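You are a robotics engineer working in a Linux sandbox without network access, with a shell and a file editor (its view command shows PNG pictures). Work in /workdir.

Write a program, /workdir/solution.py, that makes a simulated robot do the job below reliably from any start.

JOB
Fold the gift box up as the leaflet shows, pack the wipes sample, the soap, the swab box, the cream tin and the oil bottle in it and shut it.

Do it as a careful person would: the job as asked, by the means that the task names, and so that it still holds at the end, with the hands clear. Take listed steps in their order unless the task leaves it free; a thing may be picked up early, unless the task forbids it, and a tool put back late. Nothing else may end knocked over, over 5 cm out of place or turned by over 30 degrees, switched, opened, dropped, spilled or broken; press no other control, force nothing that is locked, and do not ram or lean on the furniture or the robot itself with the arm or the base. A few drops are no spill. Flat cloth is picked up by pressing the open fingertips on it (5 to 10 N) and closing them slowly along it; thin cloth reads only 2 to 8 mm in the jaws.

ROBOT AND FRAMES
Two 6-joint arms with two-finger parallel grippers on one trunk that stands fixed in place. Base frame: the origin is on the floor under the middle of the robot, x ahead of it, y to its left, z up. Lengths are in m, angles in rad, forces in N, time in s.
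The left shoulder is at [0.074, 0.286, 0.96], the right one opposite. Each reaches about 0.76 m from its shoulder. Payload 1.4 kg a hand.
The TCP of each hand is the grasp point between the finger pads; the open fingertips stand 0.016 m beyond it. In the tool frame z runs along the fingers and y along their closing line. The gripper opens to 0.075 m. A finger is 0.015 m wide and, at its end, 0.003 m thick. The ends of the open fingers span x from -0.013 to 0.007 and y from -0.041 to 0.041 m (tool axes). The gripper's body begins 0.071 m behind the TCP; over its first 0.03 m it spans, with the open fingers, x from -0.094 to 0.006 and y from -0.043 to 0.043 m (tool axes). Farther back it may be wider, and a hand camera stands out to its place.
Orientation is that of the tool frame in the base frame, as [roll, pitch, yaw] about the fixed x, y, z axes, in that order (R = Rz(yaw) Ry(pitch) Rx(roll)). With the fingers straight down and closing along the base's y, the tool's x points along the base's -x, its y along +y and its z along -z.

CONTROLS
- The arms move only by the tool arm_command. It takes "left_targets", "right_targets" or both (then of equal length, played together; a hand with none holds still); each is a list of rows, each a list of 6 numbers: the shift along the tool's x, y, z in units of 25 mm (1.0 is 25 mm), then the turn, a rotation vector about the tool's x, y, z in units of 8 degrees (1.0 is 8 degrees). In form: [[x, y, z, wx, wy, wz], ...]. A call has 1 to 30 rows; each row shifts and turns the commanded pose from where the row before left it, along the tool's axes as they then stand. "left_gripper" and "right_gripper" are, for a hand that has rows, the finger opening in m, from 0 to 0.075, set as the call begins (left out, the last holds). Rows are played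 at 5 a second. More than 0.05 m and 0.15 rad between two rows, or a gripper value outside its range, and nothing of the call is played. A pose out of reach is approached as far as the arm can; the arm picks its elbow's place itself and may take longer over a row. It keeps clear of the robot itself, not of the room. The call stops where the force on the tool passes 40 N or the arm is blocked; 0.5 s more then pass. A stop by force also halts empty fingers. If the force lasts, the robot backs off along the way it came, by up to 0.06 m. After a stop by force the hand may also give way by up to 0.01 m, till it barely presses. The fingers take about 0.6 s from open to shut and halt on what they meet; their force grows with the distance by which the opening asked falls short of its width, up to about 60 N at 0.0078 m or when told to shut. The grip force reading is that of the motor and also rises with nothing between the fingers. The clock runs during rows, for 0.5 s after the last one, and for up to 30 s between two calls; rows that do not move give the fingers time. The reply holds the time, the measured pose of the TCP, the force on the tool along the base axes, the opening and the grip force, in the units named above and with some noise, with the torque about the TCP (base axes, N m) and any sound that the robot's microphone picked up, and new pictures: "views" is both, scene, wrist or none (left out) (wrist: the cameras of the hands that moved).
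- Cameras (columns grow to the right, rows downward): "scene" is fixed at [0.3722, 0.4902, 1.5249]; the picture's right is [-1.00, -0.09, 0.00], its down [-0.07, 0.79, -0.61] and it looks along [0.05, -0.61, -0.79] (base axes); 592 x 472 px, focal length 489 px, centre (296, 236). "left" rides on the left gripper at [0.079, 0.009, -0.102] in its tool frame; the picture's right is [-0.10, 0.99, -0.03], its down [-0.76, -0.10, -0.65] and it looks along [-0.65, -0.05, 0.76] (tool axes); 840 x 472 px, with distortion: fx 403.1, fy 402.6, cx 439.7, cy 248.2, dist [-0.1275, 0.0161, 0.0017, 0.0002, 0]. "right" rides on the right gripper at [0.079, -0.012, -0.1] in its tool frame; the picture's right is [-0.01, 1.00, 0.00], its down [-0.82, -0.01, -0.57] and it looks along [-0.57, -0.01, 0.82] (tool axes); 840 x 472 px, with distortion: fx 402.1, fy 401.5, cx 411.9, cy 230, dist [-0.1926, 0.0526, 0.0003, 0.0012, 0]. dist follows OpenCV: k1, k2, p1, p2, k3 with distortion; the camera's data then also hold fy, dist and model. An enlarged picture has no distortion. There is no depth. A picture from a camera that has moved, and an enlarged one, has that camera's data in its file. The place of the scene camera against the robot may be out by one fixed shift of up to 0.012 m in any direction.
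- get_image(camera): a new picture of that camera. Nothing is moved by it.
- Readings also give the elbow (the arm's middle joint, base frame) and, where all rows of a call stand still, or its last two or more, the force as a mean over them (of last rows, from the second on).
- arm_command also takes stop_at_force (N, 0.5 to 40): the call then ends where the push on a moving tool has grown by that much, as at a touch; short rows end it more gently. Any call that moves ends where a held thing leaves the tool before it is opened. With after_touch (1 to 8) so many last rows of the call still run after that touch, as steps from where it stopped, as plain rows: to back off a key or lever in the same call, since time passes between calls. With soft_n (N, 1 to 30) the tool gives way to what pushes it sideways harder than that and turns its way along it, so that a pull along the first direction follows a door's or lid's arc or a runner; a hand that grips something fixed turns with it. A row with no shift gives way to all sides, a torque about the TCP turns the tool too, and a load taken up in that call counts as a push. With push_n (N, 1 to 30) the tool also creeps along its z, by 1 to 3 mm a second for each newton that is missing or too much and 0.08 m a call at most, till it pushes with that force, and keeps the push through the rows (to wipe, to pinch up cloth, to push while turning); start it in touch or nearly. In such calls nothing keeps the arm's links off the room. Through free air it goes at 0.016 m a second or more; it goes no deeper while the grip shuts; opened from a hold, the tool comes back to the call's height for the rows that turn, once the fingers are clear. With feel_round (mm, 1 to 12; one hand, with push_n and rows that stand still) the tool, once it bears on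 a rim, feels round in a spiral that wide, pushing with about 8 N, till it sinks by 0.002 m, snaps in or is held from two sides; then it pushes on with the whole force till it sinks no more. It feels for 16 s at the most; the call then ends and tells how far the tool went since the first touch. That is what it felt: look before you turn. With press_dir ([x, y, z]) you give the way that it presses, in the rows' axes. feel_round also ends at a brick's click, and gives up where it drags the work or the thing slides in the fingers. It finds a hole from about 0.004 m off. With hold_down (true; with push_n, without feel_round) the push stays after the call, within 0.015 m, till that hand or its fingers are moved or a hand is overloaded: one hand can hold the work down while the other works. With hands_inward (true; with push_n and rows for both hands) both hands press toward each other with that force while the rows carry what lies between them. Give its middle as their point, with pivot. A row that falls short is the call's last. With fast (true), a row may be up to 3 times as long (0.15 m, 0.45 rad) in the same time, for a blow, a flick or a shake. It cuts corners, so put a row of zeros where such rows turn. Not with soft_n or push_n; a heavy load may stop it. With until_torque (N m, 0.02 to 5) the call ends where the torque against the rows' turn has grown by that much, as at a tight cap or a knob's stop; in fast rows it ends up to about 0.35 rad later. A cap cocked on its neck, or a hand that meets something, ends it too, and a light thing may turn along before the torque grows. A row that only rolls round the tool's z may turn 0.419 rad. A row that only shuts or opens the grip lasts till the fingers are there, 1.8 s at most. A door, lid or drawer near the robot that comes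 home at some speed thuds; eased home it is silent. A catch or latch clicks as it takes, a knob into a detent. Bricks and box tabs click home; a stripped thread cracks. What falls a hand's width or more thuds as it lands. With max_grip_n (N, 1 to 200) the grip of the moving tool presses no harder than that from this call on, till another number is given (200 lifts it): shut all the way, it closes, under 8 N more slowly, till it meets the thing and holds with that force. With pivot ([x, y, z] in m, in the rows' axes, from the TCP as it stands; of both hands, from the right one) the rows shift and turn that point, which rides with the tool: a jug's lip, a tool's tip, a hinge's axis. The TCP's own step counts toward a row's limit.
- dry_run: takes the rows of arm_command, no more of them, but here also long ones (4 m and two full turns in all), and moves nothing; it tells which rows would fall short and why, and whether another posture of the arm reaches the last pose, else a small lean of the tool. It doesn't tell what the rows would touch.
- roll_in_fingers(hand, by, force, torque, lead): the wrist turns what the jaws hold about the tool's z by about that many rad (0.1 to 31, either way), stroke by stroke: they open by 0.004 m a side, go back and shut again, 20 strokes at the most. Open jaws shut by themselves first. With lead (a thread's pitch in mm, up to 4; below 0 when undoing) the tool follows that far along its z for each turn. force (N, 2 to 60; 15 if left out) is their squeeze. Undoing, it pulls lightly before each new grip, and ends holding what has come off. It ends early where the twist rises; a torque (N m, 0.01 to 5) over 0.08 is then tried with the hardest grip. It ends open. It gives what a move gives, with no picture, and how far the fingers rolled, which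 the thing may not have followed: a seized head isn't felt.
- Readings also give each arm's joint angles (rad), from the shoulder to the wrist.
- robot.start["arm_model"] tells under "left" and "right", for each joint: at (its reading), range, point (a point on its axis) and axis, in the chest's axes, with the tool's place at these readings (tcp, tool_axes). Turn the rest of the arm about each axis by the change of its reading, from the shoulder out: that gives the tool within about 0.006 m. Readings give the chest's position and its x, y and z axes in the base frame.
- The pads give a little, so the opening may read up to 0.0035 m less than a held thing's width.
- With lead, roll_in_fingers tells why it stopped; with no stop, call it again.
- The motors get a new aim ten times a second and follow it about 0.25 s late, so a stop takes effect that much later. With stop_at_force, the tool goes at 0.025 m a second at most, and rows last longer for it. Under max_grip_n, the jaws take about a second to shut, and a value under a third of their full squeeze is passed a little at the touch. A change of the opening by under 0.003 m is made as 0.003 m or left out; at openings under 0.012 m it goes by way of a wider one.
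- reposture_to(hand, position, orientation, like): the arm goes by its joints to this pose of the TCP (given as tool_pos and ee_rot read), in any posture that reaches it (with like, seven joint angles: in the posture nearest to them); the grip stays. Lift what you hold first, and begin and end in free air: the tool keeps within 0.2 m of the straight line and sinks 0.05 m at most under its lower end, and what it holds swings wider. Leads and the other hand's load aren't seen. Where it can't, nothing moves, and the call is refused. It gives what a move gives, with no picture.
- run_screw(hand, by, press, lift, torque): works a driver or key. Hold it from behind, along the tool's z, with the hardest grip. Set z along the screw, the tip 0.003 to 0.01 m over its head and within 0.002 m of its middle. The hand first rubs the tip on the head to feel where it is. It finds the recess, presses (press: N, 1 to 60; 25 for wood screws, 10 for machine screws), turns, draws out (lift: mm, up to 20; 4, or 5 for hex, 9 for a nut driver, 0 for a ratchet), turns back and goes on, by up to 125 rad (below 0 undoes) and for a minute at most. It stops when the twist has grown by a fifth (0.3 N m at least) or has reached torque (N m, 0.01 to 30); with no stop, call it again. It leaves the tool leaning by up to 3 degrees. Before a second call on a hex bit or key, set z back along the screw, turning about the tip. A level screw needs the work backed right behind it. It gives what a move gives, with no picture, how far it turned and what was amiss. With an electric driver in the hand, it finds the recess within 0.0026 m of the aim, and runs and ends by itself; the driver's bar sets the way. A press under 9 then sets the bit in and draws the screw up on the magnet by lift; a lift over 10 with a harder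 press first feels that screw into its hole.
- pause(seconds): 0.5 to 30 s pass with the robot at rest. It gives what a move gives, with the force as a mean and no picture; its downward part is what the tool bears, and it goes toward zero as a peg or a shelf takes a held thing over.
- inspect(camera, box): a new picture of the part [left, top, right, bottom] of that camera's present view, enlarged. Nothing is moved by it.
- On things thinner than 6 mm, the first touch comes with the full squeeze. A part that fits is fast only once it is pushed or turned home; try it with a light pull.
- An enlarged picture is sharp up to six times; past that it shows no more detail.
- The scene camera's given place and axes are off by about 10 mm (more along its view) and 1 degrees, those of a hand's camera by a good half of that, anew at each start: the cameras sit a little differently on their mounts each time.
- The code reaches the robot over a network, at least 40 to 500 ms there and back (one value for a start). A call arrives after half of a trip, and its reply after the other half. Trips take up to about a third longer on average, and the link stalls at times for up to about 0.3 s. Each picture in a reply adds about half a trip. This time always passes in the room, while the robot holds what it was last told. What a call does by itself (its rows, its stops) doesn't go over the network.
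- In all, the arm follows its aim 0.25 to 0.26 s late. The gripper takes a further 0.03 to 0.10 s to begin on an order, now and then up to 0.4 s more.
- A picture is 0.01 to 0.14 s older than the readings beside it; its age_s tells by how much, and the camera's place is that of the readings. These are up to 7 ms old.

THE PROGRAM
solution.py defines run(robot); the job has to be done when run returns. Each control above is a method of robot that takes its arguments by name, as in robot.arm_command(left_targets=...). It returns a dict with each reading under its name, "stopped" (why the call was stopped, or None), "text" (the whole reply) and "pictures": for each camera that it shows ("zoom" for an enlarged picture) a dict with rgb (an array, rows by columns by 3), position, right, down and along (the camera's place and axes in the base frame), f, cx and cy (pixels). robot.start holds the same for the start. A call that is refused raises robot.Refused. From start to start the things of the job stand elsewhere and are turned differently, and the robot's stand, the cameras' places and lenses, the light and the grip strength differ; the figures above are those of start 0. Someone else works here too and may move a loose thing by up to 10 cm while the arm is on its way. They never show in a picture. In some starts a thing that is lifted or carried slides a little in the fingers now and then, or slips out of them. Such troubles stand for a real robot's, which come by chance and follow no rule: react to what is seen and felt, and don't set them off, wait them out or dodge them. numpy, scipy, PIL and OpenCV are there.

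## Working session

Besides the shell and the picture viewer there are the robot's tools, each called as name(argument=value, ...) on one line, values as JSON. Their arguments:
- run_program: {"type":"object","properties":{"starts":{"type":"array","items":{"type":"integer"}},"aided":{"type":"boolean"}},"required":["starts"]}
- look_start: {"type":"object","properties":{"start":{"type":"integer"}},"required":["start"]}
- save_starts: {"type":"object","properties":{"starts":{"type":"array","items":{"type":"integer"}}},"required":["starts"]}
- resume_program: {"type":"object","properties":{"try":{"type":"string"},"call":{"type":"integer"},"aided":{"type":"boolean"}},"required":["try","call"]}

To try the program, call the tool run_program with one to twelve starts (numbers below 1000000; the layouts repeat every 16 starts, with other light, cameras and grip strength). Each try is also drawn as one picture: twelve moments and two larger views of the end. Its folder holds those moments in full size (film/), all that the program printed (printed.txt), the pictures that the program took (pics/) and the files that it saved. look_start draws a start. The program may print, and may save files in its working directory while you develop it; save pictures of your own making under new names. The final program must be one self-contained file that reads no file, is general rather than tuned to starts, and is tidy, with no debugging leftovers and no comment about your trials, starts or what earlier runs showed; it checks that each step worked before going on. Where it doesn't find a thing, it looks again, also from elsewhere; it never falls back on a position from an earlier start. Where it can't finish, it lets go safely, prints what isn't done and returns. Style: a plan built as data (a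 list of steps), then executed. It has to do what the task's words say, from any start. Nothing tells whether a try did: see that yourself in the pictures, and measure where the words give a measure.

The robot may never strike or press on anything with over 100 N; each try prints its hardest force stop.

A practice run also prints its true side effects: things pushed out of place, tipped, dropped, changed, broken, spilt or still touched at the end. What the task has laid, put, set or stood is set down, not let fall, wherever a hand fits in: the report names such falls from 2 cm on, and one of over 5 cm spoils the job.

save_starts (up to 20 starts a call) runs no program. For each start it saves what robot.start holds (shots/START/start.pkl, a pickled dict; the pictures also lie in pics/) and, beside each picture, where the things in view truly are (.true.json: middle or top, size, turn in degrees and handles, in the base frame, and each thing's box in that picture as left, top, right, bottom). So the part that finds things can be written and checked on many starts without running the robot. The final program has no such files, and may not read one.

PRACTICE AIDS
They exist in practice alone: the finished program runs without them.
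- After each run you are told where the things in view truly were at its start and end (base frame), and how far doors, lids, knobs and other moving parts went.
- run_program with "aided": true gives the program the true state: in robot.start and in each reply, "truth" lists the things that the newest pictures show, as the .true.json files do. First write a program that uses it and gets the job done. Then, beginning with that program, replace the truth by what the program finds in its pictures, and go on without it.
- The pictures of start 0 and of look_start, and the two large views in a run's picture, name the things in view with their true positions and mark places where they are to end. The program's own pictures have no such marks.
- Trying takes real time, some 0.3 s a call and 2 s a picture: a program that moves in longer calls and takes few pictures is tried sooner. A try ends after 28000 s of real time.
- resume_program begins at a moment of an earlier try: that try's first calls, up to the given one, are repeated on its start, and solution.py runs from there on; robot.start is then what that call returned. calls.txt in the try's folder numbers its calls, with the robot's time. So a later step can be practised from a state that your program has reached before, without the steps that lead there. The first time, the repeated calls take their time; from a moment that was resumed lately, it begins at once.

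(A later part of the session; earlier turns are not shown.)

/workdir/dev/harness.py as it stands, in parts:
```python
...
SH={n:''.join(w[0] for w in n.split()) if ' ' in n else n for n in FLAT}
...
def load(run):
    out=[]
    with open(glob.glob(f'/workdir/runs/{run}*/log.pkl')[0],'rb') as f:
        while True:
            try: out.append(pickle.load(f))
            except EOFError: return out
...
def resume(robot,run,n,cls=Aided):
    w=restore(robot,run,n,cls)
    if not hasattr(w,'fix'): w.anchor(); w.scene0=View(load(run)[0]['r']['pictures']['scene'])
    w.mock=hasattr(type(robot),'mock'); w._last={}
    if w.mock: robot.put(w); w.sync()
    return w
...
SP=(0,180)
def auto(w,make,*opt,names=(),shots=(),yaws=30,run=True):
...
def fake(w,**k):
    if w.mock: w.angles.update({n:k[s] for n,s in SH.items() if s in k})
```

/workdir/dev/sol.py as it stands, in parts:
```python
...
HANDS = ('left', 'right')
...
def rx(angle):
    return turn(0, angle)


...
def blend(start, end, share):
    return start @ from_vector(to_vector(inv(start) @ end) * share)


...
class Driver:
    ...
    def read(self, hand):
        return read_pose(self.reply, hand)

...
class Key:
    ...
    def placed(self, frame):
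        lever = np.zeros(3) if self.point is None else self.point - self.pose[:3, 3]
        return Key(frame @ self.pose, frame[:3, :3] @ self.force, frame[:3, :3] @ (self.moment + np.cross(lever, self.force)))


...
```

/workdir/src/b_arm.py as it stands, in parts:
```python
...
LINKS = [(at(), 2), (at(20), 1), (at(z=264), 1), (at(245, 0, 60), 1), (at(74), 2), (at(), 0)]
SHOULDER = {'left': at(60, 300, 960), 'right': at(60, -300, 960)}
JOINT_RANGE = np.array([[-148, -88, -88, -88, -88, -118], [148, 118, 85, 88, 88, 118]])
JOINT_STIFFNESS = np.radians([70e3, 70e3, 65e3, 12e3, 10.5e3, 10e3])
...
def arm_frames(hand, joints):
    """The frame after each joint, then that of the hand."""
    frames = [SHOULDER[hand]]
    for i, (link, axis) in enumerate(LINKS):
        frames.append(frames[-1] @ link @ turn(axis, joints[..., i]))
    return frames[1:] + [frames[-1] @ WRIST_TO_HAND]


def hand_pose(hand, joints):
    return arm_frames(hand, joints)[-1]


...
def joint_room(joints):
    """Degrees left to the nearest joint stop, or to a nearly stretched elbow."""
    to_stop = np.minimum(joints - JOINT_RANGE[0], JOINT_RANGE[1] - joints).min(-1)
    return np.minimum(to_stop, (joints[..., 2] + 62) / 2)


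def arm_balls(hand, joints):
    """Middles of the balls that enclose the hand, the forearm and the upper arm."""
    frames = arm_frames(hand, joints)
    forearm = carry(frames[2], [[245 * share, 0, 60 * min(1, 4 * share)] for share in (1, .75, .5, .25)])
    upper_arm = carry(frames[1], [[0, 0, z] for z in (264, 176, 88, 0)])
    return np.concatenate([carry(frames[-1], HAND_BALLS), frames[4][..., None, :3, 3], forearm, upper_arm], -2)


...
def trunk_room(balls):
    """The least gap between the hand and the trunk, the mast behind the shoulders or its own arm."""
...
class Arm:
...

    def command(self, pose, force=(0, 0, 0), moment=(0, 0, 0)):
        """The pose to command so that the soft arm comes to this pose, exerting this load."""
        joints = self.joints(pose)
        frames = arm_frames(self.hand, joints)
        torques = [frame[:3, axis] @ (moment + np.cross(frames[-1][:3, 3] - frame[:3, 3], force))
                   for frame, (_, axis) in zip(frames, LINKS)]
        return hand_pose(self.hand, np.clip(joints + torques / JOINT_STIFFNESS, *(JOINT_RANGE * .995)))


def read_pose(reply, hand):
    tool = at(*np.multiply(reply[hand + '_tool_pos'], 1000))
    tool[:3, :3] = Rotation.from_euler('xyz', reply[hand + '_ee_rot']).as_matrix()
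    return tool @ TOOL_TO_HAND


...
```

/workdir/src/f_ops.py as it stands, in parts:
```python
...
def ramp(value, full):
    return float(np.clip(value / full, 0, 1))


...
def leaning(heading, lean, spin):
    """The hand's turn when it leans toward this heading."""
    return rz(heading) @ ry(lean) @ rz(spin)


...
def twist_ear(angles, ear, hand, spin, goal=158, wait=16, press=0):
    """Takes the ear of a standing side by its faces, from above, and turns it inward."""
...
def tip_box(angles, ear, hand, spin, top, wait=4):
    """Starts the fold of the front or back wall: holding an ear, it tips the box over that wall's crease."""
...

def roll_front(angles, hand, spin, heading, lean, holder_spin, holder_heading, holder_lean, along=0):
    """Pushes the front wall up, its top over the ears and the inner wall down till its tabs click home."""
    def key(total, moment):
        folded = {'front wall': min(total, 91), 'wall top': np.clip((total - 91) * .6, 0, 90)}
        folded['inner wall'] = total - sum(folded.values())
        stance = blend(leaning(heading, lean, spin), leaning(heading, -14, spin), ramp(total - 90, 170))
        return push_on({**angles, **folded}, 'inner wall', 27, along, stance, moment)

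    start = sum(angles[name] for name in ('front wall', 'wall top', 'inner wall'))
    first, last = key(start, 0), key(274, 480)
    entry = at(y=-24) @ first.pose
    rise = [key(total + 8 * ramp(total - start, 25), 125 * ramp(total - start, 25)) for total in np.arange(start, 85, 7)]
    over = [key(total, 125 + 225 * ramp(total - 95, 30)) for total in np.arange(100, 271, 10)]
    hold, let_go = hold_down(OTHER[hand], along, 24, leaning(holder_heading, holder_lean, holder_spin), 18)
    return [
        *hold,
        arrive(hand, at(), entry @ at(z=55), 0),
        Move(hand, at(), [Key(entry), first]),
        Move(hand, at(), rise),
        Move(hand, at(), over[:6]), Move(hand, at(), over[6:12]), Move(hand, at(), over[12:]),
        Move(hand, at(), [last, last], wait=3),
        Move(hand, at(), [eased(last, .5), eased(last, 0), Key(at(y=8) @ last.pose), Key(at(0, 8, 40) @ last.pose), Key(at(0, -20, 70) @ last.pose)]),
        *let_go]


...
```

```bash
cd /workdir && cat dev/harness.py && cat src/g_job.py
```

```text
import sys,pickle,glob,time,os
sys.path.insert(0,'/workdir/dev')
import sol
from sol import *
np.set_printoptions(precision=1,suppress=True,linewidth=170)
TRUE={n:'gift box '+{'flap':'lid flap','left wing':'left lid wing','right wing':'right lid wing'}.get(n,n) for n in FLAT}
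SH={n:''.join(w[0] for w in n.split()) if ' ' in n else n for n in FLAT}
def P(*a):
    with open('out.txt','a') as f: print(*a,file=f)
def load(run):
    out=[]
    with open(glob.glob(f'/workdir/runs/{run}*/log.pkl')[0],'rb') as f:
        while True:
            try: out.append(pickle.load(f))
            except EOFError: return out
def tr(d):
    s=' '.join(f"{SH[k]}={d[v]['now']:.0f}" for k,v in TRUE.items() if v in d and abs(d[v]['now'])>1.5); b=d.get('gift box')
    return (f"box {np.round(np.array(b['centre'])*1000).astype(int)} {b['yaw']:.0f} "+(f"tilt {b['tilt']} " if b['tilt'] else '') if b else '')+s
class Tap:
    def __init__(s,robot,n=0):
        s.r=robot; s.start=robot.start; s.Refused=robot.Refused; s.n=n; s.truth={}; s.note('start',{},robot.start)
    def note(s,name,kw,r):
        for t in r.get('truth') or []: s.truth[t['name']]=dict(t,_n=s.n)
        with open('log.pkl','ab') as f: pickle.dump(dict(n=s.n,name=name,kw=kw,r=dict(r)),f)
    def __getattr__(s,name):
        if name.startswith('__'): raise AttributeError(name)
        def f(**kw):
            r=getattr(s.r,name)(**kw); s.n+=1; s.note(name,kw,r); return r
        return f
def save(w,tag=''):
    t=w.driver.robot; w.driver.robot=None; w.driver.reply=dict(w.driver.reply)
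    pickle.dump((w.__dict__,t.truth),open(f'ck{t.n}.pkl','wb')); w.driver.robot=t; P('ck',t.n,tag,'t',w.driver.reply['clock'])
def ck(run,n=None,cls=None):
    f=sorted(glob.glob(f'/workdir/runs/{run}*/ck{n or "*"}.pkl'),key=os.path.getmtime)[0]
    w=object.__new__(cls or Worker); w.__dict__,w.truth0=pickle.load(open(f,'rb')); return w
def restore(robot,run,n,cls=None):
    w=ck(run,n,cls); w.driver.robot=Tap(robot,n); w.driver.robot.truth={**w.truth0,**({} if hasattr(type(robot),'mock') else w.driver.robot.truth)}; return w

def true_place(T):
    b=T['gift box']; c=np.array(b['centre'])*1000; yaw=b['yaw']
    v=[]
    for k in ('front wall','back wall','left side','right side'):
        t=T.get(TRUE[k])
        if t and t.get('_n')==b.get('_n'):
            d=np.array(t['pivot'])*1000-c; h=PANELS[k].hinge; v.append((wrap(atan2(d[1],d[0])-atan2(h[1],h[0])-yaw),norm(np.array(h))**2))
    if v: yaw+=np.clip(sum(a*b for a,b in v)/(sum(b for a,b in v)+80**2),-.5,.5)
    return at(c[0],c[1],0)@rz(yaw)
class Aided(Worker):
    mock=False
    def anchor(s): 
        T=true_place(s.driver.robot.truth); s.fix=at(*s.place[:2])@rz(s.place[2])@inv(T)
    def zoom(s,pts):
        v=s.scene0; u=v.project(carry(s.box,pts)); lo,hi=u.min(0)-14,u.max(0)+14
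        return s.driver.robot.inspect(camera='scene',box=[int(max(0,lo[0])),int(max(0,lo[1])),int(min(v.rgb.shape[1],hi[0])),int(min(v.rgb.shape[0],hi[1]))])
    def sync(s):
        T=s.driver.robot.truth; B=s.fix@true_place(T); s.place=np.r_[B[:2,3],atan2(B[1,0],B[0,0])]
        s.angles={k:T[v]['now'] if v in T else 0 for k,v in TRUE.items()}
    def track(s,*names):
        if s.mock: return
        r=s.zoom(box_points(s.angles)); s.sync()
        miss=[n for n in names if TRUE[n] not in [t['name'] for t in r['truth']]]
        if miss: s.zoom(np.r_[box_points(s.angles,names),[[0,0,0]]]); s.sync()
    def say(s,hand,tag='',key=None):
        d=s.driver; r=d.reply; H=inv(s.box)@s.arms[hand].true_pose(d.read(hand)); F=-s.box[:3,:3].T@r.get(hand+'_mean force',r[hand+'_ft_force'])
        extra=[l for l in r['text'].split('\n') if l and not l.startswith(('left_','right_','clock','chest','left joints','right joints'))]
        e='' if key is None else f"d{np.round(H[:3,3]-key.pose[:3,3]).astype(int)} {norm(to_vector(inv(H)@key.pose)[3:]):.0f}deg"
        T=d.robot.truth; now={k:T[v]['now'] for k,v in TRUE.items() if v in T}; last=getattr(s,'_last',{}); b=T['gift box']; now['box']=(*np.round(np.array(b['centre'])*1000).astype(int).tolist(),int(b['yaw']),b['tilt'])
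        ch=[k for k in now if k not in last or np.abs(np.subtract(now[k],last[k])).max()>1.1]; s._last={**last,**{k:now[k] for k in ch}}
        P(d.robot.n,tag,hand[0],e,'F',np.round(F).astype(int),f"o{d.opening(hand):.1f} g{r[hand+'_grip_force']:.0f}",*[f"{SH[k]}={now[k]:.0f}" if k!='box' else now[k] for k in ch if last or k=='box' or abs(now[k])>1],*extra)
    def perform(s,moves,shots=()):
        for i,m in enumerate(moves):
            q=s.arms[m.hand].joints(s.box@np.array([k.pose for k in m.keys])); b=arm_balls(m.hand,q)
            room=joint_room(q).min(),trunk_room(b).min(),arms_apart(b,arm_balls(OTHER[m.hand],s.driver.joints(OTHER[m.hand]))).min()
            if min(room)<0: P('TIGHT',i,m.hand,np.round(room),q[joint_room(q).argmin()])
            try: s.do(m)
            finally:
                if not s.mock and not m.arrive: s.say(m.hand,i,m.keys[-1])
            if m.holds and not s.mock and not m.holds[0]<s.driver.opening(m.hand)<m.holds[1]: raise Mishap('lost')
            if i in shots and not s.mock: s.zoom(box_points(s.angles))
    def margin(s,moves):
        out=[]; last={h:PARKED[h] for h in HANDS}; rel=Relief(s.table,s.fixed); low=[]
        for m in moves:
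            poses=s.box@np.array([k.pose for k in m.keys]); q=s.arms[m.hand].joints(poses); b=arm_balls(m.hand,q); last[m.hand]=q[-1]
            pts=carry(poses,hand_points(m.opening or 30)); top=rel.tops[5][cells_of(pts)]
            out.append((joint_room(q).min(),trunk_room(b).min(),arms_apart(b,arm_balls(OTHER[m.hand],last[OTHER[m.hand]])).min(),np.where(top>s.table+1,pts[...,2]-top+12,99).min()))
        return np.min(out,0)
    def best(s,make,*options):
        c=[(s.margin(make(*o)),o) for o in product(*options)]; m,o=max(c,key=lambda x:min(x[0][0],*(x[0][1:]/2))); P('variant',o,np.round(m)); return make(*o)
    def park(s,*hands):
        for h in hands or HANDS:
            if np.abs(s.driver.joints(h)-PARKED[h]).max()>1: s.travel(h,PARKED[h])
    def solo(s,moves,**k):
        s.park(*[h for h in HANDS if h not in {m.hand for m in moves}] or ()) if len({m.hand for m in moves})<2 else None
        s.perform(moves,**k); s.views=s.sightings=[]; save(s)
def resume(robot,run,n,cls=Aided):
    w=restore(robot,run,n,cls)
    if not hasattr(w,'fix'): w.anchor(); w.scene0=View(load(run)[0]['r']['pictures']['scene'])
    w.mock=hasattr(type(robot),'mock'); w._last={}
    if w.mock: robot.put(w); w.sync()
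    return w
def item(w,name):
    t=w.driver.robot.truth[name]; c=np.array(t['centre'])*1000
    return at(z=w.table)@w.fix@at(c[0],c[1])@rz(t['yaw']),np.array(t['size'])*1000
def way_to(w,x,y,yaw): return [inv(w.box)@at(*(w.place[:2]+(np.array([x,y])-w.place[:2])*s),w.table)@rz(w.place[2]+wrap(yaw-w.place[2])*s) for s in np.linspace(0,1,9)[1:]]
SP=(0,180)
def auto(w,make,*opt,names=(),shots=(),yaws=30,run=True):
    import feas
    w.track(*names)
    if max(min(w.margin(make(*o))[:3]-[3,10,0]) for o in product(*opt))<0:
        feas.PL=PL=np.array(list(product(range(350,500,10),range(80,190,25),range(-yaws,yaws+1,10))),float); feas.B=at(PL[:,0],PL[:,1],w.table)@rz(PL[:,2])
        g=np.any([feas.ok(make(*o)) for o in product(*opt)],0); C=PL[g]; old=w.place
        for p in C[np.argsort(norm((C-w.place)*[1,1,3]))]:
            w.place=p
            if max(min(w.margin(make(*o))[:3]-[6,14,2]) for o in product(*opt))>0: break
        else: P('no good place',len(C))
        w.place=old; P('slide to',p)
        walls=[k for k in ('left side','right side') if w.angles[k]>65]
        w.solo(w.best(lambda k,h,s,a:slide_box(w.angles,k,h,s,a,way_to(w,*p)),walls,HANDS,SP,(-30,0,30))); w.place=p; w.track(*names)
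    if run: w.solo(w.best(make,*opt),shots=shots)
def fake(w,**k):
    if w.mock: w.angles.update({n:k[s] for n,s in SH.items() if s in k})
# ---------------------------------------------------------------- the worker

PARKED = {'left': np.array([60., 5, 5, 80, 0, 0]), 'right': np.array([-60., 5, 5, 80, 0, 0])}


class Worker:
    """Knows where things are, and moves the arms among them."""

    def __init__(self, robot):
        self.driver = Driver(robot)
        self.arms = {hand: Arm(hand) for hand in HANDS}
        self.chance = np.random.default_rng(0)
        self.lenses = {hand: View(robot.start['pictures'][hand], hand, self.driver.read(hand)) for hand in HANDS}
        self.scene_fix = np.eye(4)
        self.scene_place = View(robot.start['pictures']['scene']).given[:3, 3]
        self.table = 740.
        self.place = None
        self.angles = dict(FLAT)
        self.fixed = empty_map()
        self.support = empty_map()

    @property
    def box(self):
        return at(*self.place[:2], self.table) @ rz(self.place[2])

    def relief(self):
        heights = self.fixed.copy()
        if self.place is not None:
            points = carry(self.box, box_points(self.angles))
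            raised = empty_map()
            np.maximum.at(raised, cells_of(points), points[:, 2] - self.table)
            heights = np.maximum(heights, grown(raised, 10))
        return Relief(self.table, heights)

    def picture(self, camera):
        reply = self.driver.robot.get_image(camera=camera)
        if camera == 'scene':
            return self.corrected(View(reply['pictures'][camera]))
        read = read_pose(reply, camera) if camera + '_tool_pos' in reply else self.driver.read(camera)
        return self.corrected(View(reply['pictures'][camera], camera, read))

    def corrected(self, view):
        view.pose = self.arms[view.hand].true_camera(view.read, view.given) if view.hand else self.scene_fix @ view.given
        return view

    def room_for(self, hand, joints, other_joints, relief):
        """The least gap between the arm and the room, the trunk or the other arm."""
        arm, balls = self.arms[hand], arm_balls(hand, joints)
        poses = arm.mount() @ hand_pose(hand, joints + arm.errors[:6])
        return np.min([relief.arm_room(poses, balls, 75, 25), trunk_room(balls),
                       arms_apart(balls, arm_balls(OTHER[hand], other_joints)) - 10], 0)

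    def route(self, hand, goal):
        """Joint angles along a free way to the goal."""
        start, other, relief = self.driver.joints(hand), self.driver.joints(OTHER[hand]), self.relief()
        wanted = min(30, self.room_for(hand, np.array([start, goal]), other, relief).min() - 1)
        shares = np.linspace(0, 1, 13)[1:, None]
        for count, spread in ((1, 0), (60, 12), (200, 30)):
            vias = (start + goal) / 2 + self.chance.normal(0, spread, (count, 1, 6))
            vias = vias[(joint_room(vias[:, 0]) > 2) | (count == 1)]
            ways = np.concatenate([start + (vias - start) * shares, vias + (goal - vias) * shares], 1)
            lack = np.maximum(wanted - self.room_for(hand, ways, other, relief).min(1), 0)
            if lack.min() == 0:
                break
        return ways[np.argmin(100 * lack + norm(np.diff(ways, axis=1)).sum(1))]

    def rows_along(self, hand, way):
        """Rows that follow the joint angles in strides as long as allowed."""
        way = np.r_[[self.driver.joints(hand)], way]
        fine = np.array([np.interp(np.linspace(0, 1, 241), np.linspace(0, 1, len(way)), joint) for joint in way.T]).T
        poses = hand_pose(hand, fine)
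        steps = to_vector(inv(poses[:-1]) @ poses[1:])
        effort = np.r_[0, np.maximum(norm(steps[:, :3]) / 36, norm(steps[:, 3:]) / 7).cumsum()]
        marks = np.linspace(0, effort[-1], int(effort[-1]) + 2)[1:-1]
        return self.driver.rows_through(hand, [*poses[np.searchsorted(effort, marks)], poses[-1]], 46, 8.5)

    def travel(self, hand, goal, opening=75, settle=0):
        rows = self.rows_along(hand, self.route(hand, goal))
        self.driver.play({hand: rows + rows[-1:] * settle}, {hand: opening}, max_grip_n=200)

    def take_watch(self, hand, points, by_camera=True):
        """Moves a hand to where its camera sees the points, if asked, and where it hides few from the scene camera."""
        outward = 1 if hand == 'left' else -1
        joints = self.chance.uniform([-80, -35, -35, 35, -45, -110], [80, 45, 45, 84, 45, 110], (2500, 6))
        joints = np.r_[joints, [PARKED[hand], self.driver.joints(hand)]]
        poses = hand_pose(hand, joints)
        aside = outward * (poses[:, 1, 3] - points[:, 1].mean())
        keep = (poses[:, 2, 3] > self.table + 150) & (aside > (-60 if by_camera else 150))
        keep[keep] = self.room_for(hand, joints[keep], self.driver.joints(OTHER[hand]), self.relief()) > 30
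        keep[-2] = True
        joints, poses, aside = joints[keep], poses[keep], aside[keep]
        cost = shadowed(self.scene_place, points, arm_balls(hand, joints)).mean(1)
        cost += np.abs(joints - self.driver.joints(hand)).max(1) / 500 - np.minimum(aside, 250) / 2000
        if by_camera:
            cost += norm(poses[:, :3, 3] - points.mean(0)) / 700 - 1.5 * in_sight(self.lenses[hand], poses, points).mean(1)
        if cost.argmin() < len(cost) - 1 or not keep[-1] or self.driver.opening(hand) < 72:
            self.travel(hand, joints[cost.argmin()], settle=2)

    def spot_blank(self):
        """Finds the blank roughly, by the scene camera or else by looking round with the hands."""
        self.fixed = np.where(MAP_XY[..., 0] < 480, 150, TALLEST).astype(np.float32)
        area = np.array(list(product(range(200, 600, 90), range(-100, 500, 90), [self.table])))
        for hand in HANDS:
            self.take_watch(hand, area, by_camera=False)
        finds = [find_blank(self.picture('scene'), self.table)]
        for hand, y in (('left', 300), ('left', 100), ('right', 0)):
            if max(share for _, share in finds) > .6:
                break
            self.take_watch(hand, area[np.abs(area[:, 1] - y) < 200])
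            finds.append(find_blank(self.picture(hand), self.table))
        self.place, share = max(finds, key=lambda find: find[1])
        if share < .3:
            raise Mishap('the flat box is not to be seen')

    def blank_cells(self):
        return stamp(empty_map(), carry(self.box, np.pad(BLANK, ((0, 0), (0, 1)))), 1)

    def sight_blank(self, hand, count, heights, share):
        """Takes pictures of the blank from postures that differ as much as they can."""
        self.travel(OTHER[hand], PARKED[OTHER[hand]])
        low, high = [-350, -300, heights[0], -180, 0, -180], [350, 400, heights[1], 180, 50, 180]
        x, y, z, way, lean, roll = self.chance.uniform(low, high, (40000, 6)).T
        poses = self.box @ at(x, y, z) @ rz(way) @ ry(lean) @ rz(roll)
        poses = poses[joint_room(self.arms[hand].joints(poses)) > 4]
        poses = poses[self.room_for(hand, self.arms[hand].joints(poses), PARKED[OTHER[hand]], self.relief()) > 30]
        shown = in_sight(self.lenses[hand], poses, carry(self.box, along_edges(BLANK, 30, 4)[0])).mean(1)
        merit = np.minimum(shown, share) - norm(poses[:, :2, 3] - self.place[:2]) / 3000
        joints = self.arms[hand].joints(poses[np.argsort(-merit)[:max(20, len(poses) // 8)]])
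        taken = [joints_for(hand, view.read) for view, _, _ in self.sightings if view.hand == hand]
        chosen = []
        for _ in range(min(count, len(joints))):
            apart = norm((joints[:, None] - np.array(taken + chosen or [joints.mean(0)])) * [1, 1, 1, 1.5, 2, .7]).min(1)
            chosen.append(joints[apart.argmax() if taken or chosen else apart.argmin()])
        while chosen:
            self.travel(hand, chosen.pop(np.abs(np.array(chosen) - self.driver.joints(hand)).max(1).argmin()), settle=2)
            self.note_blank(self.picture(hand))

    def note_blank(self, view):
        self.views.append(view)
        found = camera_on_blank(view, inv(self.box) @ view.pose)
        if found:
            self.sightings.append((view, *found))
            self.place, self.table = calibrate(self.arms, self.sightings, self.place, self.table)

    def map_room(self):
        self.support, self.fixed = map_room([self.corrected(view) for view in self.views], self.table, self.blank_cells())

    def survey(self):
        self.spot_blank()
        self.fixed[self.blank_cells() > 0] = 0
        self.sightings, self.views = [], []
        for hand in HANDS:
            self.sight_blank(hand, 5, (120, 300), .65)
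            outward = 1 if hand == 'left' else -1
            for y in (250, 380):
                area = np.array(list(product(range(-150, 250, 70), outward * np.arange(y - 120, y + 121, 60), [0])))
                self.take_watch(hand, area + carry(self.box, [[0, 50, 0]]))
                self.views.append(self.picture(hand))
        self.map_room()
        for hand in reversed(HANDS):
            self.sight_blank(hand, 5, (45, 130), .45)
        self.map_room()

    def do(self, move):
        arm, keys = self.arms[move.hand], [key.placed(self.box) for key in move.keys]
        if move.arrive:
            return self.travel(move.hand, arm.joints(keys[0].pose), move.opening)
        poses = [arm.command(key.pose, key.force, key.moment) for key in keys]
        rows = self.driver.rows_through(move.hand, poses, move.stride, move.swing)
        if move.opening is None:
            self.driver.play({move.hand: rows})
        else:
            self.driver.play({move.hand: rows}, {move.hand: move.opening}, max_grip_n=move.squeeze)
        if move.wait:
            self.driver.wait(move.wait)
```

```bash
cd /workdir && cat src/d_view.py src/e_room.py && cat dev/feas.py dev/mock.py && cat dev/o dev/build
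```

```text
# ---------------------------------------------------------------- pictures

def sample(image, pixels, outside=np.nan):
    flat = np.nan_to_num(pixels, nan=-9).reshape(-1, pixels.shape[-2], 2).astype(np.float32)
    values = cv2.remap(image, flat, None, cv2.INTER_LINEAR, borderValue=(outside,) * 3)
    return values.reshape(pixels.shape[:-1] + image.shape[2:])


class View:
    """A picture with its camera. `given` is the pose that came with it, `pose` the corrected one."""

    def __init__(self, picture, hand=None, read=None):
        self.hand, self.read, self.rgb = hand, read, np.asarray(picture['rgb'], np.uint8)
        self.given = at(*np.multiply(picture['position'], 1000))
        axes = np.array([picture['right'], picture['down'], picture['along']]).T
        self.given[:3, :3] = Rotation.from_matrix(axes).as_matrix()
        self.pose = self.given
        self.focal = np.array([picture['f'], picture.get('fy', picture['f'])])
        self.centre = np.array([picture['cx'], picture['cy']]) - .5
        self.distortion = np.array(picture.get('dist', np.zeros(5)), float)

    def project(self, points, pose=None):
        """Pixels of the points; NaN for those that the lens does not cover."""
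        pose = self.pose if pose is None else pose
        local = (points - pose[:3, 3]) @ pose[:3, :3]
        depth = np.where(local[..., 2] > norm(local[..., :2]) / 1.7, local[..., 2], np.nan)
        x, y = local[..., 0] / depth, local[..., 1] / depth
        k1, k2, p1, p2, k3 = self.distortion
        r2 = x * x + y * y
        gain = 1 + r2 * (k1 + r2 * (k2 + r2 * k3))
        bent = [x * gain + 2 * p1 * x * y + p2 * (r2 + 2 * x * x), y * gain + p1 * (r2 + 2 * y * y) + 2 * p2 * x * y]
        return np.stack(bent, -1) * self.focal + self.centre

    def log_colours(self, blur=.8):
        return np.log(cv2.GaussianBlur(self.rgb.astype(np.float32), (0, 0), blur) + 25)

    def pinkness(self):
        return self.log_colours() @ np.float32([1, -2, 1])

    def brightness(self):
        return self.log_colours().mean(2)


# The table is mapped in square cells.
CELL = 5
MAP_CORNER = np.array([-50, -650])
MAP_XY = MAP_CORNER + CELL * np.stack(np.meshgrid(np.arange(200), np.arange(290), indexing='ij'), -1)


def cells_of(points):
    cells = np.clip(np.rint((points[..., :2] - MAP_CORNER) / CELL).astype(int), 0, np.array(MAP_XY.shape[:2]) - 1)
    return cells[..., 0], cells[..., 1]


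def from_above(view, image, height, outside=np.nan):
    """The image as it falls on the map's cells at that height."""
    return sample(image, view.project(np.dstack([MAP_XY, np.full(MAP_XY.shape[:2], height)])), outside)


def find_blank(view, height, yaws=range(-180, 180, 3)):
    """Rough x, y and yaw of the flat blank, and the share of it that shows."""
    pink, bright = (from_above(view, image, height) for image in (view.pinkness(), view.brightness()))
    lit = bright > np.nanpercentile(bright, 80) - .55
    if lit.sum() < 500:
        return np.zeros(3), 0
    middle = (np.percentile(pink[lit], 15) + np.percentile(pink[lit], 97)) / 2
    votes = np.where(lit, np.clip((pink - middle) / .1, -1, 1), 0).astype(np.float32)
    best = np.zeros(3), 0
    for yaw in yaws:
        corners = BLANK @ rz(yaw)[:2, :2].T / CELL + 64
        stencil = cv2.fillPoly(np.zeros((129, 129), np.float32), [np.rint(corners[:, ::-1]).astype(np.int32)], 1)
        rim = cv2.dilate(stencil, np.ones((9, 9), np.uint8)) - stencil
        match = cv2.filter2D(votes, -1, (stencil - rim) / (stencil + rim).sum(), borderType=cv2.BORDER_CONSTANT)
        if match.max() > best[1]:
            best = np.r_[MAP_XY.reshape(-1, 2)[match.argmax()], yaw].astype(float), match.max()
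    return best


def camera_on_blank(view, guess):
    """The camera's pose in the frame of the flat blank and its covariance, or None if it is unclear."""
    points, normals = along_edges(BLANK, 5, 2)
    points[:, 2] = 2 * HALF_BOARD
    pink, bright, pose = view.pinkness(), view.brightness(), guess
    for reach in (40, 30, 20, 12, 8, 5, 4):
        pixels = view.project(points, pose)
        way = view.project(points + np.cross([0, 0, 1], normals), pose) - pixels
        out = np.c_[-way[:, 1], way[:, 0]] / norm(way)[:, None]
        steps = np.arange(-reach - 3, reach + 3.1, .25)
        values = sample(pink, pixels[:, None] + out[:, None] * steps[:, None])
        drop = np.nan_to_num(sum(values[:, 12 - k:len(steps) - 12 - k] - values[:, 12 + k:len(steps) - 12 + k]
                                 for k in (3, 6, 9)) / 3)
        edge = pixels + out * steps[12 + drop.argmax(1), None]
        good = (drop.max(1) > .1) & (sample(bright, edge + out * 12) > sample(bright, edge - out * 4) - .55)
        if good.sum() < 50:
            return None

        def misfit(change):
            found = np.nan_to_num(view.project(points[good], pose @ from_vector(change)) - edge[good])
            return np.r_[(found * out[good]).sum(1), change * .03]

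        fit = least_squares(misfit, np.zeros(6), loss='cauchy', f_scale=reach / 6, max_nfev=15)
        pose = pose @ from_vector(fit.x)
    if np.median(np.abs(fit.fun)) > .7:
        return None
    return pose, inv(fit.jac.T @ fit.jac) * 1.5 ** 2


OPEN_TIPS = np.array([[-38.7, 6, 0], [38.7, 6, 0]])


def find_fingertips(views):
    """The pixels of the two open fingertips in these pictures of one hand camera; NaN where unclear."""
    tips = np.full((2, 2), np.nan)
    for i, (u, v) in enumerate(np.rint(np.nan_to_num(views[0].project(OPEN_TIPS, inv(views[0].read) @ views[0].given)))):
        patches = [cv2.getRectSubPix(view.rgb, (120, 100), (u - .5, v + 9.5)).mean(2) for view in views]
        patch = cv2.GaussianBlur(np.median([patch / patch.mean() for patch in patches], 0), (0, 0), .7)
        level, _ = cv2.threshold(np.uint8(patch / patch.max() * 255), 0, 1, cv2.THRESH_OTSU)
        _, labels = cv2.connectedComponents(np.uint8(patch / patch.max() * 255 <= level))
        if labels[-1].any():
            rows, columns = np.nonzero(labels == np.bincount(labels[-1][labels[-1] > 0]).argmax())
            top = rows < rows.min() + 4
            if rows.min() > 2 and 12 < top.sum() < 50:
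                tips[i] = u - 60 + columns[top].mean(), v - 40 + rows.min() - .5
    return tips


def calibrate(arms, sightings, place, height):
    """Fits the arms' errors, the blank's place and the table's height to (view, pose, covariance)s."""
    play = np.diag([.8, .8, .8, .15, .15, .15]) ** 2
    stacks, tips = {}, {}
    for hand in HANDS:
        own = [(view.read, view.given, inv(pose), inv(np.linalg.cholesky(covariance + play)))
               for view, pose, covariance in sightings if view.hand == hand]
        if own:
            stacks[hand] = [np.array(column) for column in zip(*own)]
            views = [view for view, _, _ in sightings if view.hand == hand]
            tips[hand] = views[0], find_fingertips(views)

    def misfit(values):
        blank = at(*(place[:2] + values[36:38]), height + values[39]) @ rz(place[2] + values[38])
        parts = [values[36:] / 30]
        for hand, errors in zip(HANDS, values[:36].reshape(2, 18)):
            arms[hand].errors = errors * Arm.ERROR_SPREAD
            parts.append(errors)
            if hand in stacks:
                read, given, seen, weight = stacks[hand]
                off = to_vector(seen @ inv(blank) @ arms[hand].true_camera(read, given))
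                parts.append((weight @ off[..., None]).ravel())
                view, pixels = tips[hand]
                camera = inv(view.read) @ view.given @ from_vector(arms[hand].errors[12:])
                parts.append(np.nan_to_num(view.project(OPEN_TIPS, camera) - pixels).ravel())
        return np.concatenate(parts)

    values = least_squares(misfit, np.zeros(40), loss='soft_l1', f_scale=2, max_nfev=25).x
    misfit(values)
    return place + values[36:39], height + values[39]
# ---------------------------------------------------------------- the room

FINGER_HEIGHTS, FINGER_THICKNESS = [0, 12, 25, 42, 68], [2.5, 3.7, 5, 10, 22]
TALLEST = 320


def finger_width(height):
    return 12 + .91 * height


def hand_points(opening):
    """Points on the hull of the hand."""
    fingers = [(side * min(43, opening / 2 + thickness), 6 - share * finger_width(z), z)
               for z, thickness in zip(FINGER_HEIGHTS, FINGER_THICKNESS) for side in (-1, 1) for share in (0, .5, 1)]
    return np.array([*fingers, *product((-43, 0, 43), (-94, -44, 6), (87, 125)),
                     *product((-30, 30), (-74, -14), (165, 215)), *product((-18, 18), (65, 100), (108, 140))])


def grown(image, margin):
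    size = 2 * round(margin / CELL) + 1
    return cv2.dilate(image.astype(np.float32), cv2.getStructuringElement(cv2.MORPH_ELLIPSE, (size, size)))


def stamp(image, points, value):
    corners = np.rint((points[:, :2] - MAP_CORNER)[:, ::-1] / CELL).astype(np.int32)
    return cv2.fillPoly(image, [corners], float(value))


def empty_map():
    return np.zeros(MAP_XY.shape[:2], np.float32)


class Relief:
    """The heights of what stands on the table."""

    def __init__(self, table, heights):
        self.tops = {margin: table + grown(heights, margin) for margin in (5, 10, 25, 50)}

    def headroom(self, points, margin):
        return points[..., 2] - self.tops[margin][cells_of(points)]

    def arm_room(self, hand_poses, balls, opening, margin):
        """How far the hand and the forearm stay above all that is within the margin of them."""
        hand = self.headroom(carry(hand_poses, hand_points(opening)), margin).min(-1)
        return np.minimum(hand, self.headroom(balls[..., OF_FOREARM, :], 50).min(-1) - 45)


def in_sight(view, hand_poses, points):
    """Which of the points the hand camera of this view would show, clear of the open fingers."""
    local = carry(inv(hand_poses), points)
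    camera = inv(view.read) @ view.given
    return sample(unmasked(view), view.project(local, camera), 0) > .5


def unmasked(view, opening=75):
    """An image that is 0 where a hand camera sees its own fingers."""
    mask = np.ones(view.rgb.shape[:2], np.float32)
    for side in (-1, 1):
        finger = np.array([(side * (opening / 2 + x), y, z) for z, thickness in ((-5, 3), (42, 10), (68, 22), (85, 24))
                           for x in (-5, thickness + 5) for y in (10, 2 - finger_width(z))])
        pixels = view.project(finger, inv(view.read) @ view.given)
        cv2.fillConvexPoly(mask, cv2.convexHull(pixels[~np.isnan(pixels[:, 0])].astype(np.int32)), 0)
    return mask


def behind_trunk(camera, points):
    """Which of the points the robot's trunk hides from a camera at this place."""
    hidden = np.zeros(points.shape[:-1], bool)
    for height in (825, 890):
        cross = points + (camera - points) * ((height - points[..., 2:]) / (camera[2] - points[..., 2:]))
        hidden |= (cross[..., 0] < 180) & (np.abs(cross[..., 1]) < 390) & (camera[2] > height)
    return hidden


def shadowed(camera, points, balls):
    """Which of the points an arm hides from a camera at this place."""
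    rays = (points - camera) / norm(points - camera)[:, None]
    along = (balls - camera) @ rays.T
    aside = np.sqrt(np.maximum(norm(balls - camera)[..., None] ** 2 - along ** 2, 0))
    return ((aside < BALL_RADII[:, None] + 15) & (along > 0) & (along < norm(points - camera))).any(-2)


def shrunk(mask, margin):
    return grown(~mask, margin) == 0


def bare_table(view, table, known):
    """Per cell: 1 where the view shows the colour of the known table cells, 0 where not, NaN where it is blind."""
    colours = view.log_colours(1.5)
    if view.hand:
        colours[unmasked(view) == 0] = np.nan
    colours = from_above(view, colours, table)
    colours[behind_trunk(view.pose[:3, 3], np.dstack([MAP_XY, empty_map() + table]))] = np.nan
    seen = ~np.isnan(colours[..., 0])
    if (seen & known).sum() < 150:
        return empty_map() + np.nan
    colours -= np.median(colours[seen & known], 0)
    light = colours.mean(2)
    alike = (norm(colours - light[..., None]) < .05) & (light > -.45) & (light < .22)
    return np.where(seen, alike, np.nan).astype(np.float32)


def map_room(views, table, blank):
    """Where the table is, and how tall things stand on it, as far as the views prove."""
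    rim = (grown(blank, 45) - grown(blank, 15)) > 0
    votes = np.array([bare_table(view, table, rim) for view in views])
    looks = (~np.isnan(votes)).sum(0)
    bare = grown(shrunk(np.nansum(votes, 0) > .4 * looks, 5), 5) > 0
    covered = grown(blank, 10) > 0
    _, labels = cv2.connectedComponents(np.uint8(grown(shrunk(bare & (looks > 1) | covered, 15), 15)))
    near = (labels == np.median(labels[blank > 0])) & bare
    top = stamp(empty_map(), cv2.convexHull(np.float32(MAP_XY[near]))[:, 0], 1) > 0
    things = grown(shrunk(shrunk(top, 10) & ~bare & ~covered & (looks > 0), 5), 5) > 0
    heights = np.where(things, TALLEST, 0).astype(np.float32)
    for height in (200, 140, 100, 60, 35):
        seen_through = empty_map()
        for view, vote in zip(views, votes):
            eye = view.pose[:3, 3] - [0, 0, table]
            if eye[2] > height + 30:
                ground = eye[:2] + (MAP_XY - eye[:2]) * eye[2] / (eye[2] - height)
                seen_through += (bare & (vote == 1))[cells_of(ground)]
        heights[things & (seen_through > 0)] = height
    count, labels, stats, _ = cv2.connectedComponentsWithStats(np.uint8(things))
    for label in range(1, count):
        if stats[label, cv2.CC_STAT_AREA] * CELL ** 2 > 12000 and MAP_XY[labels == label, 0].mean() > 480:
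            large = np.maximum.accumulate(labels == label, 0)
            heights[large] = TALLEST
    heights[(looks == 0) & (MAP_XY[..., 0] > 260) & ~covered] = 170
    return top, heights
import sys; sys.path.insert(0,'/workdir/dev')
from harness import *
XS=np.arange(240,500,20); YS=np.arange(-40,380,40); AS=np.arange(-180,180,15)
PL=np.array(list(product(XS,YS,AS)),float); B=at(PL[:,0],PL[:,1],733)@rz(PL[:,2])
def ok(moves):
    good=np.ones(len(PL),bool); last={}
    for m in moves:
        for k in ([m.keys[0],m.keys[len(m.keys)//2],m.keys[-1]] if len(m.keys)>6 else m.keys[-1:]):
            if not good.any(): return good
            q=joints_for(m.hand,B[good]@k.pose); g=joint_room(q)>4; good[good]=g
            if not good.any(): return good
            b=arm_balls(m.hand,q[g]); g=trunk_room(b)>8; last[m.hand]=k.pose; o=OTHER[m.hand]
            if o in last: g&=arms_apart(b,arm_balls(o,joints_for(o,B[good]@last[o])))>3
            good[good]=g
    return good
def region(make,*opt): return np.any([ok(make(*o)) for o in product(*opt)],0).reshape(len(XS),len(YS),len(AS))
def show(n,R,ymin=80,xmax=400): print(f'{n:22}',' '.join(f'{v:3d}' for v in R[XS<=xmax][:,YS>=ymin].sum((0,1))))
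if __name__=='__main__':
    print(' '*22,' '.join(f'{v:3d}'[-3:] for v in AS)); A=dict(FLAT)
    for e in ('left back ear','left front ear'):
        show('nip '+e,region(lambda h,s:nip_ear(A,e,h,s),HANDS,SP))
        for t in (58,70): show(f'lever {t}',region(lambda h,s:lever_side(A,e,h,s,t),HANDS,SP))
    A['left side']=30
    for l in (30,15): show(f'clamp {l}',region(lambda h,s:clamp_over(A,'left side',h,s,133,220,22,l),HANDS,SP))
    A['left side']=A['right side']=80
    for e in ('left back ear','left front ear'): show(e,region(lambda h,s:twist_ear(A,e,h,s),HANDS,SP))
    A.update({k:92 for k in A if 'ear' in k})
    for f,t in (('front',45),('back',35)): show('tip '+f,region(lambda e,h,s:tip_box(A,f'{e} {f} ear',h,s,t),HANDS,HANDS,SP))
    A['front wall']=24
    show('front',region(lambda *o:roll_front(A,*o),HANDS,SP,(-90,),(35,),(0,90,180,270),(50,90,130),(38,)))
    A.update({'front wall':90,'wall top':90,'inner wall':90})
    show('left wing',region(lambda *o:push_over(A,'left wing',160,170,*o),HANDS,SP,(90,135,180),(0,90,180,270),(0,-45,-90),(25,)))
    show('flap',region(lambda *o:push_over(A,'flap',172,330,*o),HANDS,SP,(60,90,120),(0,90,180,270),(-45,-90,-135),(30,)))
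"""kinematic stand-in for the robot: python mock.py [start]"""
import sys,os,runpy,json,glob
sys.path.insert(0,'/workdir/dev')
from base import *
def truth(n):
    tt={}
    for f in glob.glob(f'/workdir/shots/{n}/**/*.true.json',recursive=True):
        j=json.load(open(f)); j=j if isinstance(j,list) else j.get('things',j)
        for t in j: tt[t['name']]=t
    return tt
class Mock:
    mock=True
    class Refused(Exception): pass
    def __init__(s,n):
        s.start=pickle.load(open(f'/workdir/shots/{n}/start.pkl','rb')); s.start['truth']=list(truth(n).values()); s.r=dict(s.start)
        s.K={h:Kin(s.start,h) for h in HANDS}; s.cmd={h:read_pose(s.r,h) for h in HANDS}; s.q={h:s.K[h].at for h in HANDS}; s.t=0; s.n=0
    def arm_command(s,**k):
        r=dict(s.r,text='',stopped=None,pictures={})
        for h in HANDS:
            rows=k.get(h+'_targets')
            if rows is None: continue
            assert 1<=len(rows)<=30
            for w in rows:
                w=np.array(w); assert np.linalg.norm(w[:3])<=2 and np.radians(np.linalg.norm(w[3:])*8)<=.15,w
                s.cmd[h]=s.cmd[h]@pose(w[:3]*.025,rv(np.radians(w[3:]*8))); s.q[h],e=s.K[h].ik(s.cmd[h],s.q[h]); assert e<3e-3,(h,e,s.q[h])
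            n=len(rows); r[h+'_tool_pos']=list(s.cmd[h][:3,3]); r[h+'_ee_rot']=list(Rot.from_matrix(s.cmd[h][:3,:3]).as_euler('xyz')); r[h+'_joint angles']=list(np.insert(s.q[h],2,0))
            if h+'_gripper' in k: r[h+'_opening']=k[h+'_gripper']
        s.t+=n*.2+.8; s.n+=1; r['clock']=s.t; s.r=r; return r
    def dry_run(s,**k): return dict(text='every row is in reach')
    def inspect(s,**k): return dict(text='')
    def get_image(s,camera):
        p=dict(s.start['pictures'][camera])
        if camera!='scene':
            D=s.cmd[camera]@inv(read_pose(s.start,camera))
            p['position']=D[:3,:3]@p['position']+D[:3,3]
            for k in ('right','down','along'): p[k]=D[:3,:3]@p[k]
        return dict(s.r,pictures={camera:p})
    def pause(s,**k): s.t+=k['seconds']; return s.r
    def put(s,w):
        import sol
        for h in HANDS:
            T=w.driver.commanded[h]@inv(sol.TOOL_TO_HAND); T[:3,3]/=1000; s.cmd[h]=T; s.q[h]=np.array(w.driver.reply[h+'_joint angles'])[[0,1,3,4,5,6]]
        s.r=dict(w.driver.reply)
if __name__=='__main__':
    os.makedirs('/tmp/mock',exist_ok=True); os.chdir('/tmp/mock'); os.system('rm -f log.pkl out.txt'); import atexit; atexit.register(lambda:os.system('cat out.txt'))
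    m=Mock(int(sys.argv[1]) if len(sys.argv)>1 else 0); runpy.run_path('/workdir/solution.py')['run'](m); print('ok',m.n,'calls',round(m.t),'s')
#!/bin/bash
cd /workdir/runs; for d in $(ls -d * | tail -${1:-1}); do echo "== $d"; sed -E 's/ +/ /g; s/\[ /[/g; s/ \]/]/g' $d/out.txt | grep -E "${2:-.}"; done
#!/bin/bash
cd /workdir; python - <<'P'
import glob
open('dev/sol.py','w').write('\n\n'.join(open(f).read() for f in sorted(glob.glob('src/*.py'))))
P
```

View /workdir/start0/pics/000_scene.png

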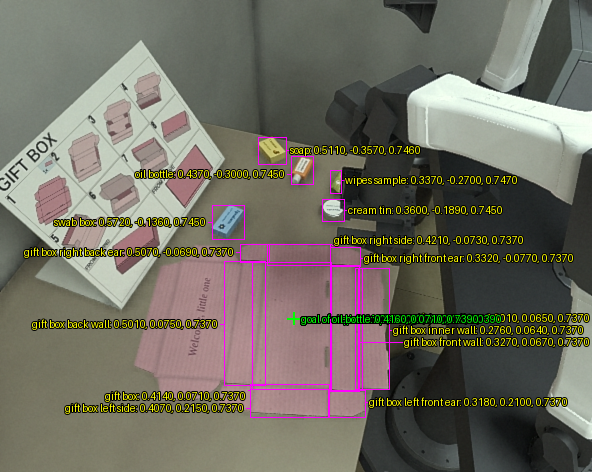

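```bash
cd /workdir && python - <<'E'
import re
s=open('src/f_ops.py').read()
s=s.replace("def roll_front(angles, hand, spin, heading, lean, holder_spin, holder_heading, holder_lean, along=0):","def roll_front(angles, hand, spin, tilt, holder_spin, holder_heading, holder_lean, along=0):")
s=s.replace("stance = blend(leaning(heading, lean, spin), leaning(heading, -14, spin), ramp(total - 90, 170))","stance = leaning(-90, 35 - 44 * ramp(total - 90, 170), spin) @ rx(-tilt)")
open('src/f_ops.py','w').write(s)
E
dev/build; cat > solution.py <<'E'
import sys; sys.path.insert(0,'/workdir/dev')
from harness import *
def run(robot):
    w=resume(robot,'041_start11',146)
    for e in ('left back ear','left front ear'):
        auto(w,lambda h,s:twist_ear(w.angles,e,h,s,press=3),HANDS,SP,names=(e,'left side')); fake(w,**{SH[e]:93})
    F=('front wall','wall top','inner wall')
    auto(w,lambda e,h,s:tip_box(w.angles,e+' front ear',h,s,48),HANDS,HANDS,SP,names=F,shots=(3,)); fake(w,fw=23)
    auto(w,lambda *o:roll_front(w.angles,*o),['right'],SP,(-20,0,20),(0,90,180,270),(50,90,130),(38,),names=F,shots=(4,6,8))
E
time python dev/mock.py 11
```

```text
slide to [380. 180. -10.]
variant ('right side', 'left', 180, 30) [ 20. 193. 504.  99.]
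ck 151  t 11.600000000000001
variant ('left', 0) [ 21.  16. 443.  99.]
ck 158  t 42.99999999999999
slide to [400. 180. -10.]
variant ('left side', 'left', 0, -30) [ 24.  56. 420.  99.]
ck 163  t 54.79999999999999
variant ('left', 0) [ 27.  14. 314.  99.]
ck 171  t 93.99999999999999
variant ('left', 'right', 180) [ 14.  23. 134.  99.]
ck 180  t 122.79999999999997
slide to [370. 155. -10.]
variant ('left side', 'left', 0, -30) [ 23.  47. 393.  99.]
ck 187  t 141.99999999999997
variant ('right', 0, -20, 0, 90, 38) [ 6. 23. 42. 78.]Traceback (most recent call last):
  File "/workdir/dev/mock.py", line 46, in <module>
    m=Mock(int(sys.argv[1]) if len(sys.argv)>1 else 0); runpy.run_path('/workdir/solution.py')['run'](m); print('ok',m.n,'calls',round(m.t),'s')
                                                        ~~~~~~~~~~~~~~~~~~~~~~~~~~~~~~~~~~~~~~~~~~~~~^^^
  File "/workdir/solution.py", line 9, in run
    auto(w,lambda *o:roll_front(w.angles,*o),['right'],SP,(-20,0,20),(0,90,180,270),(50,90,130),(38,),names=F,shots=(4,6,8))
    ~~~~^^^^^^^^^^^^^^^^^^^^^^^^^^^^^^^^^^^^^^^^^^^^^^^^^^^^^^^^^^^^^^^^^^^^^^^^^^^^^^^^^^^^^^^^^^^^^^^^^^^^^^^^^^^^^^^^^^^^
  File "/workdir/dev/harness.py", line 119, in auto
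    if run: w.solo(w.best(make,*opt),shots=shots)
            ~~~~~~^^^^^^^^^^^^^^^^^^^^^^^^^^^^^^^
  File "/workdir/dev/harness.py", line 94, in solo
    s.perform(moves,**k); s.views=s.sightings=[]; save(s)
    ~~~~~~~~~^^^^^^^^^^^
  File "/workdir/dev/harness.py", line 75, in perform
    try: s.do(m)
         ~~~~^^^
  File "/workdir/dev/sol.py", line 1087, in do
    self.driver.play({move.hand: rows})
    ~~~~~~~~~~~~~~~~^^^^^^^^^^^^^^^^^^^
  File "/workdir/dev/sol.py", line 244, in play
    self.reply = self.robot.arm_command(**order, **options)
                 ~~~~~~~~~~~~~~~~~~~~~~^^^^^^^^^^^^^^^^^^^^
  File "/workdir/dev/harness.py", line 28, in f
    r=getattr(s.r,name)(**kw); s.n+=1; s.note(name,kw,r); return r
  File "/workdir/dev/mock.py", line 25, in arm_command
    s.cmd[h]=s.cmd[h]@pose(w[:3]*.025,rv(np.radians(w[3:]*8))); s.q[h],e=s.K[h].ik(s.cmd[h],s.q[h]); assert e<3e-3,(h,e,s.q[h])
                                                                                                            ^^^^^^
AssertionError: ('right', np.float64(0.005535424521578322), array([ 0.7, -1.5,  3.1,  1.2,  0.3, -2. ]))

real	0m13.836s
user	0m13.201s
sys	0m0.172s
```

```bash
cd /workdir && python - <<'E'
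s=open('src/b_arm.py').read()
old=s[s.index("    def command(self, pose"):s.index("def read_pose")]
new='''    def command(self, pose, force, moment):
        """The pose to command so that the soft arm comes to this pose, exerting this load."""
        joints = strained(self.hand, self.joints(pose), force, moment)
        return hand_pose(self.hand, np.clip(joints, *(JOINT_RANGE * .995)))


'''
s=s.replace(old,new)
s=s.replace('''def arm_balls(hand, joints):''','''def strained(hand, joints, force, moment):
    """The aims at which the soft joints, standing at these angles, exert this load at the fingertips."""
    frames = arm_frames(hand, joints)
    torques = [(frame[..., :3, axis] * (moment + np.cross(frames[-1][..., :3, 3] - frame[..., :3, 3], force))).sum(-1)
               for frame, (_, axis) in zip(frames, LINKS)]
    return joints + np.stack(torques, -1) / JOINT_STIFFNESS


def arm_balls(hand, joints):''')
s=s.replace("JOINT_RANGE = np.array([[-148, -88, -88,","JOINT_RANGE = np.array([[-148, -88, -68,")
open('src/b_arm.py','w').write(s)
s=open('dev/harness.py').read()
s=s.replace("out.append((joint_room(q).min(),trunk_room(b).min(),","ks=[k.placed(s.box) for k in m.keys]; qs=strained(m.hand,q,np.array([k.force for k in ks]),np.array([k.moment for k in ks]))\n            out.append((min(joint_room(q).min(),joint_room(qs).min()+3),trunk_room(b).min(),")
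open('dev/harness.py','w').write(s)
E
dev/build; time python dev/mock.py 11
```

```text
slide to [380. 180. -10.]
variant ('right side', 'left', 180, 30) [ 20. 193. 504.  99.]
ck 151  t 11.600000000000001
variant ('left', 0) [ 21.  16. 443.  99.]
ck 158  t 42.99999999999999
slide to [400. 180. -10.]
variant ('left side', 'left', 0, -30) [ 24.  56. 420.  99.]
ck 163  t 54.79999999999999
variant ('left', 0) [ 27.  14. 314.  99.]
ck 171  t 93.99999999999999
variant ('left', 'right', 180) [ 14.  23. 134.  99.]
ck 180  t 122.79999999999997
no good place 258
slide to [470.  80.  30.]
variant ('left side', 'left', 180, -30) [ 29.  60. 332.  99.]
ck 187  t 146.19999999999996
variant ('right', 0, 0, 0, 50, 38) [-540.  132.   25. -210.]
TIGHT 2 right [-38. 132. 213.] [ 10.   91.  -90.5 105.   33.6 155.8]Traceback (most recent call last):
  File "/workdir/dev/mock.py", line 46, in <module>
    m=Mock(int(sys.argv[1]) if len(sys.argv)>1 else 0); runpy.run_path('/workdir/solution.py')['run'](m); print('ok',m.n,'calls',round(m.t),'s')
                                                        ~~~~~~~~~~~~~~~~~~~~~~~~~~~~~~~~~~~~~~~~~~~~~^^^
  File "/workdir/solution.py", line 9, in run
    auto(w,lambda *o:roll_front(w.angles,*o),['right'],SP,(-20,0,20),(0,90,180,270),(50,90,130),(38,),names=F,shots=(4,6,8))
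    ~~~~^^^^^^^^^^^^^^^^^^^^^^^^^^^^^^^^^^^^^^^^^^^^^^^^^^^^^^^^^^^^^^^^^^^^^^^^^^^^^^^^^^^^^^^^^^^^^^^^^^^^^^^^^^^^^^^^^^^^
  File "/workdir/dev/harness.py", line 120, in auto
    if run: w.solo(w.best(make,*opt),shots=shots)
            ~~~~~~^^^^^^^^^^^^^^^^^^^^^^^^^^^^^^^
  File "/workdir/dev/harness.py", line 95, in solo
    s.perform(moves,**k); s.views=s.sightings=[]; save(s)
    ~~~~~~~~~^^^^^^^^^^^
  File "/workdir/dev/harness.py", line 75, in perform
    try: s.do(m)
         ~~~~^^^
  File "/workdir/dev/sol.py", line 1088, in do
    return self.travel(move.hand, arm.joints(keys[0].pose), move.opening)
           ~~~~~~~~~~~^^^^^^^^^^^^^^^^^^^^^^^^^^^^^^^^^^^^^^^^^^^^^^^^^^^
  File "/workdir/dev/sol.py", line 1000, in travel
    self.driver.play({hand: rows + rows[-1:] * settle}, {hand: opening}, max_grip_n=200)
    ~~~~~~~~~~~~~~~~^^^^^^^^^^^^^^^^^^^^^^^^^^^^^^^^^^^^^^^^^^^^^^^^^^^^^^^^^^^^^^^^^^^^
  File "/workdir/dev/sol.py", line 249, in play
    self.reply = self.robot.arm_command(**order, **options)
                 ~~~~~~~~~~~~~~~~~~~~~~^^^^^^^^^^^^^^^^^^^^
  File "/workdir/dev/harness.py", line 28, in f
    r=getattr(s.r,name)(**kw); s.n+=1; s.note(name,kw,r); return r
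  File "/workdir/dev/mock.py", line 25, in arm_command
    s.cmd[h]=s.cmd[h]@pose(w[:3]*.025,rv(np.radians(w[3:]*8))); s.q[h],e=s.K[h].ik(s.cmd[h],s.q[h]); assert e<3e-3,(h,e,s.q[h])
                                                                                                            ^^^^^^
AssertionError: ('right', np.float64(0.006166230413612417), array([-0.6,  0.6,  1. ,  1.5,  1.4,  1. ]))

real	7m28.964s
user	7m13.011s
sys	0m0.257s
```

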